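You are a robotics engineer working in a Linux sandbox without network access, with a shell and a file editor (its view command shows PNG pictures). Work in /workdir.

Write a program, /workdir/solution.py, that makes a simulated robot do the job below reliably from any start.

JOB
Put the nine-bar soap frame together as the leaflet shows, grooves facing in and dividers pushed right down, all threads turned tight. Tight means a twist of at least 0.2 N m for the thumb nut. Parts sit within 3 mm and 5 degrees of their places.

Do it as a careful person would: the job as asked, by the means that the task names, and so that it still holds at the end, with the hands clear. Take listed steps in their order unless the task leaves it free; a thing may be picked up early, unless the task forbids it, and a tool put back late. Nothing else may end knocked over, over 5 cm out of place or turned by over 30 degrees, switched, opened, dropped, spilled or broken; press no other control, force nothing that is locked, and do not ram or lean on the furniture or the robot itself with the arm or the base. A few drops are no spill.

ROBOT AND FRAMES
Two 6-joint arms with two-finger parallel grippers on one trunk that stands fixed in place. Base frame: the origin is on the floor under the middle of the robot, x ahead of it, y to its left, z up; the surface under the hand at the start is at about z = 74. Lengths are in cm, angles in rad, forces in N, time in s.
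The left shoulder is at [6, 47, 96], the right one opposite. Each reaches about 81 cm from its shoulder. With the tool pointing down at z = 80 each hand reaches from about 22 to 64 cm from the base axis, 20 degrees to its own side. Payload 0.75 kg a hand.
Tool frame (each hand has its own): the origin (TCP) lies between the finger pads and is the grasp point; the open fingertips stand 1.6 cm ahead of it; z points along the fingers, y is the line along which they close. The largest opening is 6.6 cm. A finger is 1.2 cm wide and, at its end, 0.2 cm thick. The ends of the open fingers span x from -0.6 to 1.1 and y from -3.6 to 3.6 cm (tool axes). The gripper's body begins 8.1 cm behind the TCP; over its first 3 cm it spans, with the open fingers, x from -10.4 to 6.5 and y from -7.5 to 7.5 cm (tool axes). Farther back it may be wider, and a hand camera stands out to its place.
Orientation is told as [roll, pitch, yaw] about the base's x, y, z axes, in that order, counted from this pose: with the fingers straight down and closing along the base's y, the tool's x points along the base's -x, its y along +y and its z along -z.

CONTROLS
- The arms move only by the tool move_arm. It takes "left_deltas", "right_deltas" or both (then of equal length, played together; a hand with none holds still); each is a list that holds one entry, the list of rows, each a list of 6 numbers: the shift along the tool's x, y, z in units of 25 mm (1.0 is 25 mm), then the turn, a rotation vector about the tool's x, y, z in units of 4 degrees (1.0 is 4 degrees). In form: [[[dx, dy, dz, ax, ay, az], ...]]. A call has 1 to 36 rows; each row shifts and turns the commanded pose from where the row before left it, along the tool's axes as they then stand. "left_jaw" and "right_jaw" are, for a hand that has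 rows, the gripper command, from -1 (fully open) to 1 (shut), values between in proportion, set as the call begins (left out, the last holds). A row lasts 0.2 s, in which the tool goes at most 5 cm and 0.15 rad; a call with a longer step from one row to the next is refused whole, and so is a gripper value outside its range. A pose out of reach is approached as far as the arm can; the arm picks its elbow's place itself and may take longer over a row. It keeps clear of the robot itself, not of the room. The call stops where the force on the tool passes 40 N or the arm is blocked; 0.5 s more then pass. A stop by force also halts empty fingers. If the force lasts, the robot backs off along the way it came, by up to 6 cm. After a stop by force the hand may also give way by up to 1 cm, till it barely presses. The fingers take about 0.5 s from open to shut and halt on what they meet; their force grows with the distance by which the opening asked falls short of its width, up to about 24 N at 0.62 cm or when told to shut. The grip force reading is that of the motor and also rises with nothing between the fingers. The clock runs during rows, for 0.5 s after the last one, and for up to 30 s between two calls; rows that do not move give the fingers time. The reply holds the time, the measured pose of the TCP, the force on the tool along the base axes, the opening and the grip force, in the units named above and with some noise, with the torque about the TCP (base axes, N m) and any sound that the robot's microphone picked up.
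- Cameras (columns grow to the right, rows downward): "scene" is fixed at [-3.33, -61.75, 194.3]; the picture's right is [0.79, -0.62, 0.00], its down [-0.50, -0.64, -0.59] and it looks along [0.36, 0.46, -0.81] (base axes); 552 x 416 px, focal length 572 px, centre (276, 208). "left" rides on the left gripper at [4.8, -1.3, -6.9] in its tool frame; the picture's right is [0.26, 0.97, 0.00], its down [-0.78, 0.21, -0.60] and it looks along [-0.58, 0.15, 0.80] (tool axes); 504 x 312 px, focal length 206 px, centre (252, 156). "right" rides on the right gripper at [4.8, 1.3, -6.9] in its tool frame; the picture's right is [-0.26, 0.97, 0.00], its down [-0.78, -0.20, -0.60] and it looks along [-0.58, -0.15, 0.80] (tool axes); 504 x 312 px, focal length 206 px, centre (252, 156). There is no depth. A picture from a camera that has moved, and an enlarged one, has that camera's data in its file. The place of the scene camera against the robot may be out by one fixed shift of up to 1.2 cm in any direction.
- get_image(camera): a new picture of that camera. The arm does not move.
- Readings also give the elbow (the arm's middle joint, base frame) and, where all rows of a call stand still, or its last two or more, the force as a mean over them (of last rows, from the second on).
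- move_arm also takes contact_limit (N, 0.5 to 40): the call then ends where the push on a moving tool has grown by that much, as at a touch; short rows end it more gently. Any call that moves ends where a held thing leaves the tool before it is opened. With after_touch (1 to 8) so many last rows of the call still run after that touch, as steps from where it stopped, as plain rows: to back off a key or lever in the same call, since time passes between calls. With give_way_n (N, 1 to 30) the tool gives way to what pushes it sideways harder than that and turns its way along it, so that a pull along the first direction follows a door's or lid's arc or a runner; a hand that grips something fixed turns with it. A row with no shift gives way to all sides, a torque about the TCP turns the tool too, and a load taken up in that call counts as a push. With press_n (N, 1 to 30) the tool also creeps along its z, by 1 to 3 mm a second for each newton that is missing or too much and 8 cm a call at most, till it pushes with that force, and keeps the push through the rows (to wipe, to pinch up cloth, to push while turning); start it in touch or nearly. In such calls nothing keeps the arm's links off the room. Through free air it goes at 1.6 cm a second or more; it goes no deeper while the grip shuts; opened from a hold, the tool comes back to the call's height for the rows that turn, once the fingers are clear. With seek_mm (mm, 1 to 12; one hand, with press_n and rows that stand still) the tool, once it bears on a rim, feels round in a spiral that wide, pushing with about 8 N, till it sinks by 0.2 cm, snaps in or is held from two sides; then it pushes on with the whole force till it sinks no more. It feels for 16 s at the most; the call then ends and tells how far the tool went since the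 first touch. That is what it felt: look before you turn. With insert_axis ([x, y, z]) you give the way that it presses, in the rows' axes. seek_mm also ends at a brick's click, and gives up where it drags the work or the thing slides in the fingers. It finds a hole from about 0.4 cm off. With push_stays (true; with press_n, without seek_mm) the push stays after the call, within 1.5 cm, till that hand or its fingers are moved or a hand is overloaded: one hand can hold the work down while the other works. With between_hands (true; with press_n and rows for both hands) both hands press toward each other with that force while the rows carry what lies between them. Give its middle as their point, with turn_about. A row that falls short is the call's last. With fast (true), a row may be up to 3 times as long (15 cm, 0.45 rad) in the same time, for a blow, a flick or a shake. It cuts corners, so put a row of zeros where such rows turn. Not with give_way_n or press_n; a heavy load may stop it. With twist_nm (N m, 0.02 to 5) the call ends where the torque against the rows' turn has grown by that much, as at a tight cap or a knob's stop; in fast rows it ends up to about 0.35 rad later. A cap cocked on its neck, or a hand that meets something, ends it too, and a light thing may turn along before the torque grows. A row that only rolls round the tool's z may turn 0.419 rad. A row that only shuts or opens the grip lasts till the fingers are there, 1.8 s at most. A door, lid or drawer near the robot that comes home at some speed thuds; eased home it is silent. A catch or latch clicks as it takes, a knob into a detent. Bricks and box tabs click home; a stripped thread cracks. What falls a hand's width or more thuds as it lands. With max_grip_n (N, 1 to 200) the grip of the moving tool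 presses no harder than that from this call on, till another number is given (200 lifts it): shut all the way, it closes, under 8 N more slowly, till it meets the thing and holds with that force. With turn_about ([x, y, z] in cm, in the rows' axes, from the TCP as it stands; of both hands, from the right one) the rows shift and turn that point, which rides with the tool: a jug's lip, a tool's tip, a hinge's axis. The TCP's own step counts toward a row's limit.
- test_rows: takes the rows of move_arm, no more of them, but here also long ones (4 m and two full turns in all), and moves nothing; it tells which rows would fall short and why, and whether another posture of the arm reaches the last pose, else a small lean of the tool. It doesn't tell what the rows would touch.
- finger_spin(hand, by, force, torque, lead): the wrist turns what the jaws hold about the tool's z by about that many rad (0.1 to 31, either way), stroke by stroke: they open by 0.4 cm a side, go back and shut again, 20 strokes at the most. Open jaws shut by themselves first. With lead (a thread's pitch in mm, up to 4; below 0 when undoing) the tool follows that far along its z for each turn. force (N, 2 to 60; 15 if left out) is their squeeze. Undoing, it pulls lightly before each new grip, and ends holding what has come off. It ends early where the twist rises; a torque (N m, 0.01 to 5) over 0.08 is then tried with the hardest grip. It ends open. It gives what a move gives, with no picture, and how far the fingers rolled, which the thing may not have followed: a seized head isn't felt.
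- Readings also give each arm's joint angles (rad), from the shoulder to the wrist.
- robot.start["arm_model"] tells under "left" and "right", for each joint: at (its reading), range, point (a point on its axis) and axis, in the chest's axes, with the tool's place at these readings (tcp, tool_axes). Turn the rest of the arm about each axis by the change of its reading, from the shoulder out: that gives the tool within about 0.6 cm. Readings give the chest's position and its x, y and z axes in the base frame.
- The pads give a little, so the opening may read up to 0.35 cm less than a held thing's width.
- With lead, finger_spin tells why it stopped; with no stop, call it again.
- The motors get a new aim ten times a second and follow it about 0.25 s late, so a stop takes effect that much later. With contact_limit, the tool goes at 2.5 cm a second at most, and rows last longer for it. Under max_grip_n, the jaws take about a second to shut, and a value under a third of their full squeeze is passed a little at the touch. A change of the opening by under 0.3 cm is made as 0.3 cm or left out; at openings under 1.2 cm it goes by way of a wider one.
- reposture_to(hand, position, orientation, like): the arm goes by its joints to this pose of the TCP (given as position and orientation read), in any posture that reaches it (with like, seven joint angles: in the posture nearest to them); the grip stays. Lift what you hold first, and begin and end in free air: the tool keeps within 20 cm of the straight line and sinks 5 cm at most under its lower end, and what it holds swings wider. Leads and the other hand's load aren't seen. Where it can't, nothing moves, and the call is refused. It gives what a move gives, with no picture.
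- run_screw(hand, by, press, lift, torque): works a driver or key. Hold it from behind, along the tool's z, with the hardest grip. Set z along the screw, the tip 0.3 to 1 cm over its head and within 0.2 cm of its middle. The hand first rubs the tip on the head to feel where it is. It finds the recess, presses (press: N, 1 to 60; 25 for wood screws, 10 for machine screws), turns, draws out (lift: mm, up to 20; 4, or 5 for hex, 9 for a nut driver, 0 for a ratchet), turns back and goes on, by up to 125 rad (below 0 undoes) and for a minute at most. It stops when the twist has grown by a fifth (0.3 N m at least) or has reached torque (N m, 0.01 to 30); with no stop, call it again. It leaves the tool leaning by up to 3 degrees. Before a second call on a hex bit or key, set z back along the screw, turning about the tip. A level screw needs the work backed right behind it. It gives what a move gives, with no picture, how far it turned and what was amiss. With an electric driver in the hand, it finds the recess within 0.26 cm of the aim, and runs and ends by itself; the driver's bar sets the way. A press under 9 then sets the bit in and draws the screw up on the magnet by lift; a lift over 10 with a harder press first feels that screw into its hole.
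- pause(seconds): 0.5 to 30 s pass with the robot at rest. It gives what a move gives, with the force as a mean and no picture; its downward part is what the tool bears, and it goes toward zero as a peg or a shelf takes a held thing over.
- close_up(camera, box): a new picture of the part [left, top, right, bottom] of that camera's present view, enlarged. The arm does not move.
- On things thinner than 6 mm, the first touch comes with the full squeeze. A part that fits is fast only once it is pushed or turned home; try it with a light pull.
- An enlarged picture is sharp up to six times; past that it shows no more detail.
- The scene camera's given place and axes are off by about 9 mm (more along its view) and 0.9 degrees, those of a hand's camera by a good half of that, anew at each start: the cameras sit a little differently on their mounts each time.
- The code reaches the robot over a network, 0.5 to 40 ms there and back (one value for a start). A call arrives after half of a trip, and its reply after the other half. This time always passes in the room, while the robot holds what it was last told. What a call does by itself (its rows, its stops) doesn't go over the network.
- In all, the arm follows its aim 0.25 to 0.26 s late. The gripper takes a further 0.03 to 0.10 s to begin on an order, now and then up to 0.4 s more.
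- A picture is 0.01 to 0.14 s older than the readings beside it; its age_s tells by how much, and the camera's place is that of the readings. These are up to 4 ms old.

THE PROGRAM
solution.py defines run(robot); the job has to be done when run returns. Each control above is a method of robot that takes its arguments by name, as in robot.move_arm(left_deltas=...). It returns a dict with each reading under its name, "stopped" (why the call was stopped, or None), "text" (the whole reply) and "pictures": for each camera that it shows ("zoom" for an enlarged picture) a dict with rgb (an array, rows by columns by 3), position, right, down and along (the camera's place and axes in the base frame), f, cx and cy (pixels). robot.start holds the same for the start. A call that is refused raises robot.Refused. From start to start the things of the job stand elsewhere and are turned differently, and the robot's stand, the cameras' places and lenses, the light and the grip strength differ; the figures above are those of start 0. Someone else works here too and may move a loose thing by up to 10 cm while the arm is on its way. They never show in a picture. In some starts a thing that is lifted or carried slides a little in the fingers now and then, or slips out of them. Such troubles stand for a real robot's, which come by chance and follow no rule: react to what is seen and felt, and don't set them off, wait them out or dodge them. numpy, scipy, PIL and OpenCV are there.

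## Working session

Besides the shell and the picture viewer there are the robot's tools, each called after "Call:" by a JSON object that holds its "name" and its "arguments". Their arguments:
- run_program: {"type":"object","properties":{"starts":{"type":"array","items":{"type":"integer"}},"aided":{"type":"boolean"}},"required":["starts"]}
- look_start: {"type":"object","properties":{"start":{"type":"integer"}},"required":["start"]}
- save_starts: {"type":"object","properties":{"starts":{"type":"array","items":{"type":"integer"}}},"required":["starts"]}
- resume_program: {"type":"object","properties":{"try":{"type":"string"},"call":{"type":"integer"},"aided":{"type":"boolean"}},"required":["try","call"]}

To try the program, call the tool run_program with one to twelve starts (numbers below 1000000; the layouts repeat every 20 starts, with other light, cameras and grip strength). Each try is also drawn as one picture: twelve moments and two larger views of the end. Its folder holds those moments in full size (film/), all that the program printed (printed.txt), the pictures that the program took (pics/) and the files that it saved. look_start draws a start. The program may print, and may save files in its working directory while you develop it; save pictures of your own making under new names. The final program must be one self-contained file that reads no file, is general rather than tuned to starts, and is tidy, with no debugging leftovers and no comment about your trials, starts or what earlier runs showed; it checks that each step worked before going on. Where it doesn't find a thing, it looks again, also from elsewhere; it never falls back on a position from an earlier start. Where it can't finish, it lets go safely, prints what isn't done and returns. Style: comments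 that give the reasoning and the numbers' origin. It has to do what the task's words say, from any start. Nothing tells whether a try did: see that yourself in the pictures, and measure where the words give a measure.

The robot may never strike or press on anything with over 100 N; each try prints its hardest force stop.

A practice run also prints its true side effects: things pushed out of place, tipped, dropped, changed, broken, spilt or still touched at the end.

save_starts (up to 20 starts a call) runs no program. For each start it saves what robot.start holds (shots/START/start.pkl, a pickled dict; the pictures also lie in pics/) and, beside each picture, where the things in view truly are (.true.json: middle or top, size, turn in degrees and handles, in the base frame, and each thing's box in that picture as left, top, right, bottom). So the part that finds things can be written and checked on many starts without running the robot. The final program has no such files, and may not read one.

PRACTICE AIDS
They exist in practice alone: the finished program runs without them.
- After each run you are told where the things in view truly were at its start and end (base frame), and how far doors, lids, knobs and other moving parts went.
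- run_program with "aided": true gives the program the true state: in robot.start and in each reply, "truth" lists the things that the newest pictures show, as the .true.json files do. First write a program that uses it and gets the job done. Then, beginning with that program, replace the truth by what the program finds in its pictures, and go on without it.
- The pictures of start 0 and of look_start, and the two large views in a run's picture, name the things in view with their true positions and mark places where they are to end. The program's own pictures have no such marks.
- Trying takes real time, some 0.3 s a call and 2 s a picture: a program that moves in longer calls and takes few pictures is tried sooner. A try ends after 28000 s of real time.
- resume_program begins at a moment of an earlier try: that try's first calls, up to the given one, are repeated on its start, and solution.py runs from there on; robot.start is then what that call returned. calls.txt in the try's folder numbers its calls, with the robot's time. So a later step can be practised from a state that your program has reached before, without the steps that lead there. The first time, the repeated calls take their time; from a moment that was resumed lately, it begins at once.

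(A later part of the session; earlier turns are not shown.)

Call:
{"name": "run_program", "arguments": {"starts": [220,221,223,224,225,226,227,228,229,232,233,237], "aided": true}}

```text
start 220: the program ran to its end; ended at 1971 s after 1128 calls; force stops 0; side effects: none; picture: runs/037_start220/film.png
truly, at the start (base frame, cm): frame base middle [51.7, -1.7, 78.4], turned 170.0 degrees; frame side middle [53.2, 30.9, 77.1], turned -88.0 degrees; frame side middle [57.6, 31.0, 77.1], turned -88.0 degrees; frame end middle [53.8, -27.5, 77.1], turned -90.0 degrees; frame end middle [58.2, -27.5, 77.1], turned -90.0 degrees; long divider middle [45.6, 30.7, 76.9], turned -88.0 degrees; long divider middle [49.2, 30.8, 76.9], turned -88.0 degrees; cross divider middle [46.2, -27.5, 76.9], turned -90.0 degrees; cross divider middle [49.8, -27.5, 76.9], turned -90.0 degrees; clamp bar middle [41.4, 30.5, 76.2], turned -88.0 degrees; clamp bar middle [30.6, 28.8, 74.6], turned -95.0 degrees; thumb nut middle [32.0, -6.2, 74.8], turned -146.0 degrees; thumb nut middle [39.7, -25.1, 75.6], turned 90.0 degrees; thumb nut middle [38.5, -30.6, 75.6], turned -5.0 degrees; thumb nut middle [69.7, -37.5, 74.8], turned -123.0 degrees; short parts rack middle [48.2, -27.5, 75.1], turned -90.0 degrees
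truly, at the end (base frame, cm): frame base middle [38.3, 1.6, 78.4], turned 178.0 degrees; frame side middle [38.6, 9.7, 77.9], turned -2.0 degrees; frame side middle [38.1, -6.5, 77.9], turned 178.0 degrees; frame end middle [27.9, 1.9, 77.9], turned 88.0 degrees; frame end middle [48.8, 1.3, 77.9], turned -91.0 degrees; long divider middle [38.4, 4.2, 78.1], turned -2.0 degrees; long divider middle [38.3, -0.9, 78.1], turned -2.0 degrees; cross divider middle [35.0, 1.7, 78.1], turned -92.0 degrees; cross divider middle [41.7, 1.5, 78.1], turned -92.0 degrees; clamp bar middle [38.0, -6.4, 80.8], turned -2.0 degrees; clamp bar middle [38.6, 9.7, 80.8], turned -2.0 degrees; thumb nut middle [26.3, -6.1, 82.2], turned 159.0 degrees; thumb nut middle [26.7, 10.0, 82.2], turned 72.0 degrees; thumb nut middle [49.9, -6.8, 82.2], turned -78.0 degrees; thumb nut middle [50.3, 9.3, 82.2], turned -137.0 degrees; long parts rack middle [47.5, 30.7, 75.1], turned -88.0 degrees
The frame is together and all nuts are tight.
 ])}
[1124 1727s] tight 39.5 [0.28 0.29 0.43] [-0.    0.01  0.04] TRUE [26.3, -6.1, 82.2] y159.0 t0
[1124 1727s] checkpoint t 1953.5
[1128 1732s] end

start 221: the program ran to its end; ended at 1480 s after 816 calls; force stops 0; side effects: none; picture: runs/037_start221/film.png
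truly, at the start (base frame, cm): frame base middle [51.2, -0.5, 78.4], turned -90.0 degrees; frame side middle [53.6, 29.6, 77.1], turned -88.0 degrees; frame side middle [58.0, 29.7, 77.1], turned -88.0 degrees; frame end middle [53.8, -27.5, 77.1], turned -90.0 degrees; frame end middle [58.2, -27.5, 77.1], turned -90.0 degrees; long divider middle [46.0, 29.3, 76.9], turned -88.0 degrees; long divider middle [49.6, 29.4, 76.9], turned -88.0 degrees; cross divider middle [46.2, -27.5, 76.9], turned -90.0 degrees; cross divider middle [49.8, -27.5, 76.9], turned -90.0 degrees; clamp bar middle [41.8, 29.1, 76.2], turned -88.0 degrees; clamp bar middle [34.0, 21.1, 75.2], turned -105.0 degrees; thumb nut middle [66.3, -13.3, 74.8], turned -130.0 degrees; thumb nut middle [39.7, -25.1, 75.6], turned 90.0 degrees; thumb nut middle [39.7, -29.9, 75.6], turned 90.0 degrees; thumb nut middle [51.6, -40.2, 74.8], turned -4.0 degrees; short parts rack middle [48.2, -27.5, 75.1], turned -90.0 degrees
truly, at the end (base frame, cm): frame base middle [38.0, -2.7, 78.4], turned -90.0 degrees; frame side middle [46.1, -2.6, 77.9], turned -90.0 degrees; frame side middle [29.9, -2.7, 77.9], turned 90.0 degrees; frame end middle [38.1, -13.1, 77.9], turned -180.0 degrees; frame end middle [38.0, 7.8, 77.9], turned 0.0 degrees; long divider middle [35.5, -2.6, 78.1], turned -90.0 degrees; long divider middle [40.6, -2.6, 78.1], turned 90.0 degrees; cross divider middle [38.1, -6.0, 78.1], turned -180.0 degrees; cross divider middle [38.1, 0.7, 78.1], turned -180.0 degrees; clamp bar middle [46.1, -2.7, 80.8], turned 90.0 degrees; clamp bar middle [30.0, -2.8, 80.8], turned -90.0 degrees; thumb nut middle [46.0, 9.1, 82.2], turned -162.0 degrees; thumb nut middle [30.0, -14.5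, 82.2], turned 17.0 degrees; thumb nut middle [29.9, 9.1, 82.2], turned 62.0 degrees; thumb nut middle [46.1, -14.5, 82.2], turned -48.0 degrees; long parts rack middle [48.1, 29.4, 75.1], turned -88.0 degrees
The frame is together and all nuts are tight.
357.  ])}
[812 1370s] tight 39.8 [0.21 0.3  0.42] [ 0.02 -0.    0.04] TRUE [29.9, 9.1, 82.2] y62.0 t0
[812 1370s] checkpoint t 1463.9
[816 1375s] end

start 223: the program ran to its end; ended at 1570 s after 925 calls; force stops 0; side effects: none; picture: runs/037_start223/film.png
truly, at the start (base frame, cm): frame base middle [45.6, -15.9, 78.4], turned -93.0 degrees; frame side middle [48.8, 14.7, 77.1], turned -92.0 degrees; frame side middle [53.2, 14.6, 77.1], turned -92.0 degrees; frame end middle [48.8, -42.5, 77.1], turned -90.0 degrees; frame end middle [53.2, -42.5, 77.1], turned -90.0 degrees; long divider middle [41.2, 15.0, 76.9], turned -92.0 degrees; long divider middle [44.8, 14.9, 76.9], turned -92.0 degrees; cross divider middle [41.2, -42.5, 76.9], turned -90.0 degrees; cross divider middle [44.8, -42.5, 76.9], turned -90.0 degrees; clamp bar middle [37.0, 15.1, 76.2], turned -92.0 degrees; clamp bar middle [28.7, 7.0, 75.0], turned -88.0 degrees; thumb nut middle [28.6, -16.6, 74.8], turned -21.0 degrees; thumb nut middle [34.7, -40.1, 75.6], turned 90.0 degrees; thumb nut middle [33.9, -48.1, 75.6], turned 157.0 degrees; thumb nut middle [53.5, -57.1, 74.8], turned 97.0 degrees; short parts rack middle [43.2, -42.5, 75.1], turned -90.0 degrees
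truly, at the end (base frame, cm): frame base middle [32.3, -14.6, 78.4], turned -88.0 degrees; frame side middle [24.3, -14.8, 77.9], turned 92.0 degrees; frame side middle [40.4, -14.3, 77.9], turned -88.0 degrees; frame end middle [32.7, -25.0, 77.9], turned -178.0 degrees; frame end middle [32.1, -4.1, 77.9], turned 2.0 degrees; long divider middle [29.8, -14.6, 78.1], turned 91.0 degrees; long divider middle [34.9, -14.5, 78.1], turned -88.0 degrees; cross divider middle [32.5, -17.9, 78.1], turned -178.0 degrees; cross divider middle [32.3, -11.2, 78.1], turned -178.0 degrees; clamp bar middle [40.5, -14.3, 80.8], turned -89.0 degrees; clamp bar middle [24.3, -14.7, 80.8], turned 91.0 degrees; thumb nut middle [40.1, -2.6, 82.2], turned 21.0 degrees; thumb nut middle [24.6, -26.6, 82.2], turned 41.0 degrees; thumb nut middle [40.7, -26.2, 82.2], turned 109.0 degrees; thumb nut middle [24.0, -3.0, 82.2], turned 120.0 degrees; short parts rack middle [43.1, -42.5, 75.1], turned -90.0 degrees
The frame is together and all nuts are tight.
 238.  ])}
[922 1485s] tight 39.3 [0.26 0.28 0.38] [0.02 0.01 0.05] TRUE [24.0, -3.0, 82.2] y120.0 t0
[922 1485s] checkpoint t 1557.4
[925 1488s] end

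start 224: the program ran to its end; ended at 1586 s after 787 calls; force stops 10, the hardest at 54 N; side effects: none; picture: runs/037_start224/film.png
truly, at the start (base frame, cm): frame base middle [46.6, 3.4, 78.4], turned -177.0 degrees; frame side middle [49.5, 30.3, 77.1], turned -91.0 degrees; frame side middle [53.9, 30.3, 77.1], turned -91.0 degrees; frame end middle [48.8, -22.5, 77.1], turned -90.0 degrees; frame end middle [53.2, -22.5, 77.1], turned -90.0 degrees; long divider middle [41.9, 30.4, 76.9], turned -91.0 degrees; long divider middle [45.5, 30.4, 76.9], turned -91.0 degrees; cross divider middle [41.2, -22.5, 76.9], turned -90.0 degrees; cross divider middle [44.8, -22.5, 76.9], turned -90.0 degrees; clamp bar middle [37.7, 30.5, 76.2], turned -91.0 degrees; clamp bar middle [29.3, 35.0, 75.0], turned 81.0 degrees; thumb nut middle [27.3, -6.8, 74.8], turned -19.0 degrees; thumb nut middle [34.7, -20.1, 75.6], turned 90.0 degrees; thumb nut middle [34.7, -24.9, 75.6], turned 90.0 degrees; thumb nut middle [41.9, -35.8, 74.8], turned 25.0 degrees; short parts rack middle [43.2, -22.5, 75.1], turned -90.0 degrees
truly, at the end (base frame, cm): frame base middle [35.5, 2.0, 78.4], turned -179.0 degrees; frame side middle [35.4, 10.0, 77.9], turned 1.0 degrees; frame side middle [35.6, -6.1, 77.9], turned -179.0 degrees; frame end middle [46.0, 2.1, 77.9], turned -89.0 degrees; frame end middle [25.1, 1.7, 77.9], turned 91.0 degrees; long divider middle [35.6, -0.6, 78.1], turned -179.0 degrees; long divider middle [35.5, 4.5, 78.1], turned 1.0 degrees; cross divider middle [32.2, 1.9, 78.1], turned -89.0 degrees; cross divider middle [38.8, 1.9, 78.1], turned -89.0 degrees; clamp bar middle [35.5, 9.9, 80.8], turned -179.0 degrees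; clamp bar middle [29.1, 34.9, 74.6], turned 83.0 degrees; thumb nut middle [26.7, 18.1, 74.8], turned 29.0 degrees; thumb nut middle [34.5, -20.1, 75.6], turned 90.0 degrees; thumb nut middle [34.5, -24.9, 75.6], turned 90.0 degrees; thumb nut middle [41.9, -35.8, 74.8], turned 25.0 degrees; long parts rack middle [44.9, 30.1, 75.1], turned -92.0 degrees
Not done: 1 bar(s) not in place, 4 nut(s) not in place, 4 nut(s) not tight. Last trouble: the arm was stopped: stopped in row 4 (left hand): the force on the tool passed its limit at 43 N (the readings are from after the stop); the commanded pose is now the measured one.
d): the force on the tool passed its limit at 43 N (the readings are from after the stop); the commanded pose is now the measured one
[787 1729s] end

start 225: the program ran to its end; ended at 1685 s after 970 calls; force stops 0; side effects: none; picture: runs/037_start225/film.png
truly, at the start (base frame, cm): frame base middle [49.5, -15.5, 78.4], turned -82.0 degrees; frame side middle [50.1, 14.7, 77.1], turned -92.0 degrees; frame side middle [54.5, 14.5, 77.1], turned -92.0 degrees; frame end middle [48.8, -42.5, 77.1], turned -90.0 degrees; frame end middle [53.2, -42.5, 77.1], turned -90.0 degrees; long divider middle [42.5, 14.9, 76.9], turned -92.0 degrees; long divider middle [46.1, 14.8, 76.9], turned -92.0 degrees; cross divider middle [41.2, -42.5, 76.9], turned -90.0 degrees; cross divider middle [44.8, -42.5, 76.9], turned -90.0 degrees; clamp bar middle [38.3, 15.0, 76.2], turned -92.0 degrees; clamp bar middle [31.5, 15.1, 75.7], turned -81.0 degrees; thumb nut middle [31.0, -8.7, 74.8], turned 173.0 degrees; thumb nut middle [34.7, -40.1, 75.6], turned 90.0 degrees; thumb nut middle [34.7, -44.9, 75.6], turned 90.0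 degrees; thumb nut middle [37.8, -59.7, 74.8], turned 99.0 degrees; long parts rack middle [44.5, 14.8, 75.1], turned -92.0 degrees
truly, at the end (base frame, cm): frame base middle [32.4, -13.7, 78.4], turned -91.0 degrees; frame side middle [24.4, -13.5, 77.9], turned 89.0 degrees; frame side middle [40.5, -13.8, 77.9], turned -91.0 degrees; frame end middle [32.3, -24.1, 77.9], turned 179.0 degrees; frame end middle [32.6, -3.2, 77.9], turned -1.0 degrees; long divider middle [29.9, -13.6, 78.1], turned 89.0 degrees; long divider middle [35.0, -13.7, 78.1], turned -91.0 degrees; cross divider middle [32.4, -17.0, 78.1], turned 179.0 degrees; cross divider middle [32.5, -10.2, 78.1], turned 179.0 degrees; clamp bar middle [40.6, -13.7, 80.8], turned -91.0 degrees; clamp bar middle [24.5, -13.6, 80.8], turned 89.0 degrees; thumb nut middle [40.7, -2.0, 82.2], turned 85.0 degrees; thumb nut middle [24.2, -25.3, 82.2], turned 27.0 degrees; thumb nut middle [40.3, -25.6, 82.2], turned 45.0 degrees; thumb nut middle [24.6, -1.7, 82.2], turned -104.0 degrees; short parts rack middle [43.3, -42.5, 75.1], turned -90.0 degrees
The frame is together and all nuts are tight.
263.  ])}
[967 1560s] tight 42.8 [0.22 0.25 0.38] [0.02 0.01 0.04] TRUE [24.6, -1.7, 82.2] y-104.0 t0
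[967 1560s] checkpoint t 1671.7
[970 1563s] end

start 226: the program ran to its end; ended at 1626 s after 932 calls; force stops 0; side effects: none; picture: runs/037_start226/film.png
truly, at the start (base frame, cm): frame base middle [51.2, -0.5, 78.4], turned -90.0 degrees; frame side middle [53.6, 29.7, 77.1], turned -86.0 degrees; frame side middle [57.9, 30.0, 77.1], turned -86.0 degrees; frame end middle [53.8, -27.5, 77.1], turned -90.0 degrees; frame end middle [58.2, -27.5, 77.1], turned -90.0 degrees; long divider middle [46.0, 29.2, 76.9], turned -86.0 degrees; long divider middle [49.6, 29.4, 76.9], turned -86.0 degrees; cross divider middle [46.2, -27.5, 76.9], turned -90.0 degrees; cross divider middle [49.8, -27.5, 76.9], turned -90.0 degrees; clamp bar middle [41.8, 28.9, 76.2], turned -86.0 degrees; clamp bar middle [33.2, 20.6, 74.6], turned -86.0 degrees; thumb nut middle [37.1, -17.9, 75.6], turned -119.0 degrees; thumb nut middle [39.7, -25.1, 75.6], turned 90.0 degrees; thumb nut middle [39.7, -29.9, 75.6], turned 90.0 degrees; thumb nut middle [32.5, -32.8, 74.8], turned -67.0 degrees; short parts rack middle [48.2, -27.5, 75.1], turned -90.0 degrees
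truly, at the end (base frame, cm): frame base middle [37.9, -2.1, 78.4], turned -91.0 degrees; frame side middle [46.0, -2.2, 77.9], turned -91.0 degrees; frame side middle [29.8, -2.0, 77.9], turned 90.0 degrees; frame end middle [37.9, -12.6, 77.9], turned 179.0 degrees; frame end middle [38.1, 8.4, 77.9], turned -1.0 degrees; long divider middle [35.4, -2.0, 78.1], turned -91.0 degrees; long divider middle [40.5, -2.1, 78.1], turned 89.0 degrees; cross divider middle [37.9, -5.4, 78.1], turned 179.0 degrees; cross divider middle [38.0, 1.3, 78.1], turned 179.0 degrees; clamp bar middle [46.0, -2.3, 80.8], turned 89.0 degrees; clamp bar middle [29.9, -2.0, 80.8], turned -91.0 degrees; thumb nut middle [45.8, -14.0, 82.2], turned 36.0 degrees; thumb nut middle [30.0, 9.8, 82.2], turned 28.0 degrees; thumb nut middle [46.1, 9.6, 82.2], turned 101.0 degrees; thumb nut middle [29.7, -13.8, 82.2], turned -143.0 degrees; long parts rack middle [47.8, 29.3, 75.1], turned -86.0 degrees
The frame is together and all nuts are tight.
304.  ])}
[928 1539s] tight 39.6 [0.26 0.31 0.42] [ 0.03 -0.    0.05] TRUE [30.0, 9.8, 82.2] y28.0 t0
[928 1539s] checkpoint t 1610.1
[932 1544s] end

start 227: the program ran to its end; ended at 1644 s after 950 calls; force stops 0; side effects: none; picture: runs/037_start227/film.png
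truly, at the start (base frame, cm): frame base middle [48.1, -1.8, 78.4], turned -177.0 degrees; frame side middle [50.4, 31.1, 77.1], turned -85.0 degrees; frame side middle [54.8, 31.5, 77.1], turned -85.0 degrees; frame end middle [48.8, -27.5, 77.1], turned -90.0 degrees; frame end middle [53.2, -27.5, 77.1], turned -90.0 degrees; long divider middle [42.8, 30.5, 76.9], turned -85.0 degrees; long divider middle [46.4, 30.8, 76.9], turned -85.0 degrees; cross divider middle [41.2, -27.5, 76.9], turned -90.0 degrees; cross divider middle [44.8, -27.5, 76.9], turned -90.0 degrees; clamp bar middle [38.6, 30.1, 76.2], turned -85.0 degrees; clamp bar middle [27.6, 37.3, 74.6], turned 90.0 degrees; thumb nut middle [42.9, -43.0, 74.8], turned 175.0 degrees; thumb nut middle [34.7, -25.1, 75.6], turned 90.0 degrees; thumb nut middle [34.7, -29.9, 75.6], turned 90.0 degrees; thumb nut middle [27.9, -24.5, 74.8], turned 14.0 degrees; short parts rack middle [43.2, -27.5, 75.1], turned -90.0 degrees
truly, at the end (base frame, cm): frame base middle [36.3, 1.9, 78.4], turned 179.0 degrees; frame side middle [36.4, 10.0, 77.9], turned -1.0 degrees; frame side middle [36.2, -6.2, 77.9], turned 179.0 degrees; frame end middle [46.8, 1.8, 77.9], turned -91.0 degrees; frame end middle [25.8, 2.0, 77.9], turned 89.0 degrees; long divider middle [36.3, 4.5, 78.1], turned -1.0 degrees; long divider middle [36.3, -0.6, 78.1], turned -1.0 degrees; cross divider middle [33.0, 1.9, 78.1], turned -91.0 degrees; cross divider middle [39.6, 1.9, 78.1], turned -91.0 degrees; clamp bar middle [36.4, 9.9, 80.8], turned -1.0 degrees; clamp bar middle [36.3, -6.2, 80.8], turned -1.0 degrees; thumb nut middle [24.6, 10.1, 82.2], turned 123.0 degrees; thumb nut middle [24.4, -6.0, 82.2], turned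 42.0 degrees; thumb nut middle [48.0, -6.3, 82.2], turned 11.0 degrees; thumb nut middle [48.2, 9.8, 82.2], turned -150.0 degrees; long parts rack middle [44.7, 30.6, 75.1], turned -85.0 degrees
The frame is together and all nuts are tight.
 282.  ])}
[947 1514s] tight 42.3 [0.22 0.23 0.35] [0.01 0.01 0.03] TRUE [48.2, 9.8, 82.2] y-150.0 t0
[947 1514s] checkpoint t 1631.7
[950 1517s] end

start 228: the program ran to its end; ended at 1649 s after 958 calls; force stops 0; side effects: none; picture: runs/037_start228/film.png
truly, at the start (base frame, cm): frame base middle [48.4, -12.0, 78.4], turned 11.0 degrees; frame side middle [48.9, 18.8, 77.1], turned -106.0 degrees; frame side middle [53.1, 17.5, 77.1], turned -106.0 degrees; frame end middle [48.8, -37.5, 77.1], turned -90.0 degrees; frame end middle [53.2, -37.5, 77.1], turned -90.0 degrees; long divider middle [41.6, 20.9, 76.9], turned -106.0 degrees; long divider middle [45.0, 19.9, 76.9], turned -106.0 degrees; cross divider middle [41.2, -37.5, 76.9], turned -90.0 degrees; cross divider middle [44.8, -37.5, 76.9], turned -90.0 degrees; clamp bar middle [37.5, 22.1, 76.2], turned -106.0 degrees; clamp bar middle [33.7, 23.2, 76.2], turned -106.0 degrees; thumb nut middle [29.5, -20.0, 74.8], turned 147.0 degrees; thumb nut middle [34.7, -35.1, 75.6], turned 90.0 degrees; thumb nut middle [34.7, -39.9, 75.6], turned 90.0 degrees; thumb nut middle [36.3, -53.1, 74.8], turned -89.0 degrees; short parts rack middle [43.2, -37.5, 75.1], turned -90.0 degrees
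truly, at the end (base frame, cm): frame base middle [37.3, -7.5, 78.4], turned -12.0 degrees; frame side middle [39.1, 0.4, 77.9], turned -12.0 degrees; frame side middle [35.7, -15.4, 77.9], turned 168.0 degrees; frame end middle [47.6, -9.7, 77.9], turned -102.0 degrees; frame end middle [27.2, -5.4, 77.9], turned 78.0 degrees; long divider middle [37.9, -5.0, 78.1], turned -12.0 degrees; long divider middle [36.8, -10.0, 78.1], turned 168.0 degrees; cross divider middle [34.1, -6.8, 78.1], turned -102.0 degrees; cross divider middle [40.6, -8.2, 78.1], turned -102.0 degrees; clamp bar middle [35.7, -15.4, 80.8], turned 167.0 degrees; clamp bar middle [39.0, 0.3, 80.8], turned -12.0 degrees; thumb nut middle [27.5, 2.9, 82.2], turned 80.0 degrees; thumb nut middle [50.6, -2.1, 82.2], turned 52.0 degrees; thumb nut middle [24.1, -12.9, 82.2], turned -99.0 degrees; short parts rack middle [43.1, -37.5, 75.1], turned -90.0 degrees; long parts rack middle [43.4, 20.4, 75.1], turned -106.0 degrees
The frame is together and all nuts are tight.
89.  ])}
[955 1526s] tight 39.7 [0.18 0.26 0.46] [ 0.03  0.01 -0.  ] TRUE [50.6, -2.1, 82.2] y52.0 t0
[955 1526s] checkpoint t 1635.9
[958 1530s] end

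start 229: the program ran to its end; ended at 1954 s after 1139 calls; force stops 0; side effects: none; picture: runs/037_start229/film.png
truly, at the start (base frame, cm): frame base middle [57.2, -7.6, 78.4], turned 171.0 degrees; frame side middle [59.0, 22.9, 77.1], turned -86.0 degrees; frame side middle [63.4, 23.2, 77.1], turned -86.0 degrees; frame end middle [58.8, -32.5, 77.1], turned -90.0 degrees; frame end middle [63.2, -32.5, 77.1], turned -90.0 degrees; long divider middle [51.4, 22.4, 76.9], turned -86.0 degrees; long divider middle [55.0, 22.6, 76.9], turned -86.0 degrees; cross divider middle [51.2, -32.5, 76.9], turned -90.0 degrees; cross divider middle [54.8, -32.5, 76.9], turned -90.0 degrees; clamp bar middle [47.3, 22.1, 76.2], turned -86.0 degrees; clamp bar middle [41.5, 27.0, 76.2], turned -87.0 degrees; thumb nut middle [51.3, -48.3, 74.8], turned 66.0 degrees; thumb nut middle [44.7, -30.1, 75.6], turned 90.0 degrees; thumb nut middle [44.7, -34.9, 75.6], turned 90.0 degrees; thumb nut middle [37.0, -29.7, 74.8], turned 60.0 degrees; short parts rack middle [53.2, -32.5, 75.1], turned -90.0 degrees
truly, at the end (base frame, cm): frame base middle [45.4, -3.6, 78.4], turned 175.0 degrees; frame side middle [46.2, 4.4, 77.9], turned -5.0 degrees; frame side middle [44.8, -11.6, 77.9], turned 175.0 degrees; frame end middle [35.1, -2.6, 77.9], turned 85.0 degrees; frame end middle [55.9, -4.6, 77.9], turned -95.0 degrees; long divider middle [45.7, -1.0, 78.1], turned 175.0 degrees; long divider middle [45.3, -6.1, 78.1], turned -5.0 degrees; cross divider middle [42.2, -3.3, 78.1], turned -95.0 degrees; cross divider middle [48.8, -3.9, 78.1], turned -95.0 degrees; clamp bar middle [46.2, 4.3, 80.8], turned -5.0 degrees; clamp bar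 middle [44.8, -11.6, 80.8], turned 174.0 degrees; thumb nut middle [34.4, 5.5, 82.2], turned 69.0 degrees; thumb nut middle [56.5, -12.7, 82.2], turned 44.0 degrees; thumb nut middle [33.0, -10.5, 82.2], turned -20.0 degrees; thumb nut middle [57.9, 3.3, 82.2], turned 63.0 degrees; short parts rack middle [53.2, -32.5, 75.1], turned -90.0 degrees
The frame is together and all nuts are tight.
323.  ])}
[1136 1799s] tight 39.5 [0.28 0.3  0.36] [0.02 0.04 0.03] TRUE [57.9, 3.3, 82.2] y63.0 t0
[1136 1799s] checkpoint t 1938.7
[1139 1803s] end

start 232: the program ran to its end; ended at 1656 s after 897 calls; force stops 0; side effects: none; picture: runs/037_start232/film.png
truly, at the start (base frame, cm): frame base middle [55.8, 0.4, 78.4], turned -90.0 degrees; frame side middle [53.0, 30.7, 77.1], turned -88.0 degrees; frame side middle [57.4, 30.9, 77.1], turned -88.0 degrees; frame end middle [53.8, -27.5, 77.1], turned -90.0 degrees; frame end middle [58.2, -27.5, 77.1], turned -90.0 degrees; long divider middle [45.4, 30.5, 76.9], turned -88.0 degrees; long divider middle [49.0, 30.6, 76.9], turned -88.0 degrees; cross divider middle [46.2, -27.5, 76.9], turned -90.0 degrees; cross divider middle [49.8, -27.5, 76.9], turned -90.0 degrees; clamp bar middle [41.2, 30.4, 76.2], turned -88.0 degrees; clamp bar middle [33.7, 37.7, 75.6], turned -81.0 degrees; thumb nut middle [31.3, -31.6, 74.8], turned -33.0 degrees; thumb nut middle [39.7, -25.1, 75.6], turned 90.0 degrees; thumb nut middle [39.7, -29.9, 75.6], turned 90.0 degrees; thumb nut middle [35.7, 0.2, 74.8], turned -65.0 degrees; short parts rack middle [48.2, -27.5, 75.1], turned -90.0 degrees
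truly, at the end (base frame, cm): frame base middle [38.3, -2.9, 78.4], turned -90.0 degrees; frame side middle [46.4, -2.9, 77.9], turned -90.0 degrees; frame side middle [30.3, -2.9, 77.9], turned 90.0 degrees; frame end middle [38.3, -13.4, 77.9], turned 180.0 degrees; frame end middle [38.4, 7.5, 77.9], turned 0.0 degrees; long divider middle [35.8, -2.9, 78.1], turned -90.0 degrees; long divider middle [40.9, -2.9, 78.1], turned -90.0 degrees; cross divider middle [38.3, -6.3, 78.1], turned 180.0 degrees; cross divider middle [38.4, 0.5, 78.1], turned 0.0 degrees; clamp bar middle [30.4, -3.0, 80.8], turned -90.0 degrees; clamp bar middle [46.4, -3.0, 80.8], turned 89.0 degrees; thumb nut middle [30.2, -14.7, 82.2], turned -79.0 degrees; thumb nut middle [46.5, 8.8, 82.2], turned 74.0 degrees; thumb nut middle [46.3, -14.8, 82.2], turned 166.0 degrees; thumb nut middle [30.4, 8.9, 82.2], turned -117.0 degrees; long parts rack middle [47.4, 30.6, 75.1], turned -88.0 degrees
The frame is together and all nuts are tight.
8.  ])}
[893 1539s] tight 39.8 [0.26 0.31 0.54] [ 0.01 -0.    0.03] TRUE [30.4, 8.9, 82.2] y-117.0 t0
[893 1539s] checkpoint t 1639.9
[897 1543s] end

start 233: the program ran to its end; ended at 1503 s after 863 calls; force stops 0; side effects: none; picture: runs/037_start233/film.png
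truly, at the start (base frame, cm): frame base middle [46.0, -0.5, 78.4], turned -97.0 degrees; frame side middle [42.7, 31.8, 77.1], turned -91.0 degrees; frame side middle [47.1, 31.7, 77.1], turned -91.0 degrees; frame end middle [43.8, -27.5, 77.1], turned -90.0 degrees; frame end middle [48.2, -27.5, 77.1], turned -90.0 degrees; long divider middle [35.1, 31.9, 76.9], turned -91.0 degrees; long divider middle [38.7, 31.8, 76.9], turned -91.0 degrees; cross divider middle [36.2, -27.5, 76.9], turned -90.0 degrees; cross divider middle [39.8, -27.5, 76.9], turned -90.0 degrees; clamp bar middle [30.9, 31.9, 76.2], turned -91.0 degrees; clamp bar middle [26.9, 32.0, 76.2], turned -91.0 degrees; thumb nut middle [42.9, -40.9, 74.8], turned -67.0 degrees; thumb nut middle [29.7, -25.1, 75.6], turned 90.0 degrees; thumb nut middle [29.7, -29.9, 75.6], turned 90.0 degrees; thumb nut middle [27.3, -4.0, 74.8], turned -165.0 degrees; long parts rack middle [37.1, 31.8, 75.1], turned -91.0 degrees
truly, at the end (base frame, cm): frame base middle [31.5, -1.4, 78.4], turned -92.0 degrees; frame side middle [39.6, -1.5, 77.9], turned -91.0 degrees; frame end middle [31.3, -11.8, 77.9], turned 179.0 degrees; frame end middle [31.8, 9.1, 77.9], turned -1.0 degrees; long divider middle [29.0, -1.2, 78.1], turned -92.0 degrees; long divider middle [34.1, -1.4, 78.1], turned -92.0 degrees; cross divider middle [31.5, -4.7, 78.1], turned 179.0 degrees; cross divider middle [31.7, 2.1, 78.1], turned 179.0 degrees; clamp bar middle [39.7, -1.5, 80.8], turned -92.0 degrees; clamp bar middle [23.6, -1.3, 80.8], turned -91.0 degrees; thumb nut middle [23.1, -12.9, 82.2], turned -115.0 degrees; thumb nut middle [39.2, -13.4, 82.2], turned 17.0 degrees; thumb nut middle [39.9, 10.2, 82.2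], turned 174.0 degrees; thumb nut middle [23.8, 10.6, 82.2], turned 13.0 degrees; long parts rack middle [37.1, 31.8, 75.1], turned -91.0 degrees; short parts rack middle [38.2, -27.5, 75.1], turned -90.0 degrees
The frame is together and all nuts are tight.
, 330.  ])}
[859 1390s] tight 39.7 [0.27 0.27 0.45] [0.03 0.01 0.03] TRUE [23.8, 10.6, 82.2] y13.0 t0
[859 1390s] checkpoint t 1488.2
[863 1394s] end

start 237: the program ran to its end; ended at 1564 s after 863 calls; force stops 0; side effects: none; picture: runs/037_start237/film.png
truly, at the start (base frame, cm): frame base middle [51.5, -0.7, 78.4], turned -91.0 degrees; frame side middle [54.9, 31.9, 77.1], turned -91.0 degrees; frame side middle [59.3, 31.8, 77.1], turned -91.0 degrees; frame end middle [53.8, -27.5, 77.1], turned -90.0 degrees; frame end middle [58.2, -27.5, 77.1], turned -90.0 degrees; long divider middle [47.3, 32.0, 76.9], turned -91.0 degrees; long divider middle [50.9, 31.9, 76.9], turned -91.0 degrees; cross divider middle [46.2, -27.5, 76.9], turned -90.0 degrees; cross divider middle [49.8, -27.5, 76.9], turned -90.0 degrees; clamp bar middle [43.1, 32.1, 76.2], turned -91.0 degrees; clamp bar middle [29.2, 20.8, 74.6], turned 90.0 degrees; thumb nut middle [39.0, -41.4, 74.8], turned 60.0 degrees; thumb nut middle [39.7, -25.1, 75.6], turned 90.0 degrees; thumb nut middle [39.7, -29.9, 75.6], turned 90.0 degrees; thumb nut middle [30.4, -33.6, 74.8], turned 1.0 degrees; short parts rack middle [48.2, -27.5, 75.1], turned -90.0 degrees
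truly, at the end (base frame, cm): frame base middle [38.6, -2.6, 78.4], turned -90.0 degrees; frame side middle [46.7, -2.5, 77.9], turned -90.0 degrees; frame end middle [38.7, -13.1, 77.9], turned -180.0 degrees; frame end middle [38.6, 7.9, 77.9], turned 0.0 degrees; long divider middle [36.1, -2.5, 78.1], turned -90.0 degrees; long divider middle [41.2, -2.5, 78.1], turned 90.0 degrees; cross divider middle [38.6, -5.9, 78.1], turned -180.0 degrees; cross divider middle [38.7, 0.8, 78.1], turned -180.0 degrees; clamp bar middle [46.7, -2.6, 80.8], turned 90.0 degrees; clamp bar middle [30.6, -2.7, 80.8], turned 90.0 degrees; thumb nut middle [46.7, -14.4, 82.2], turned 19.0 degrees; thumb nut middle [30.5, 9.2, 82.2], turned 50.0 degrees; thumb nut middle [30.6, -14.4, 82.2], turned 26.0 degrees; thumb nut middle [46.6, 9.2, 82.2], turned -57.0 degrees; long parts rack middle [49.3, 32.0, 75.1], turned -91.0 degrees; short parts rack middle [48.2, -27.5, 75.1], turned -90.0 degrees
The frame is together and all nuts are tight.
9, 258.  ])}
[860 1465s] tight 39.2 [0.18 0.29 0.37] [0.03 0.   0.03] TRUE [30.5, 9.2, 82.2] y50.0 t0
[860 1465s] checkpoint t 1549.1
[863 1469s] end
```

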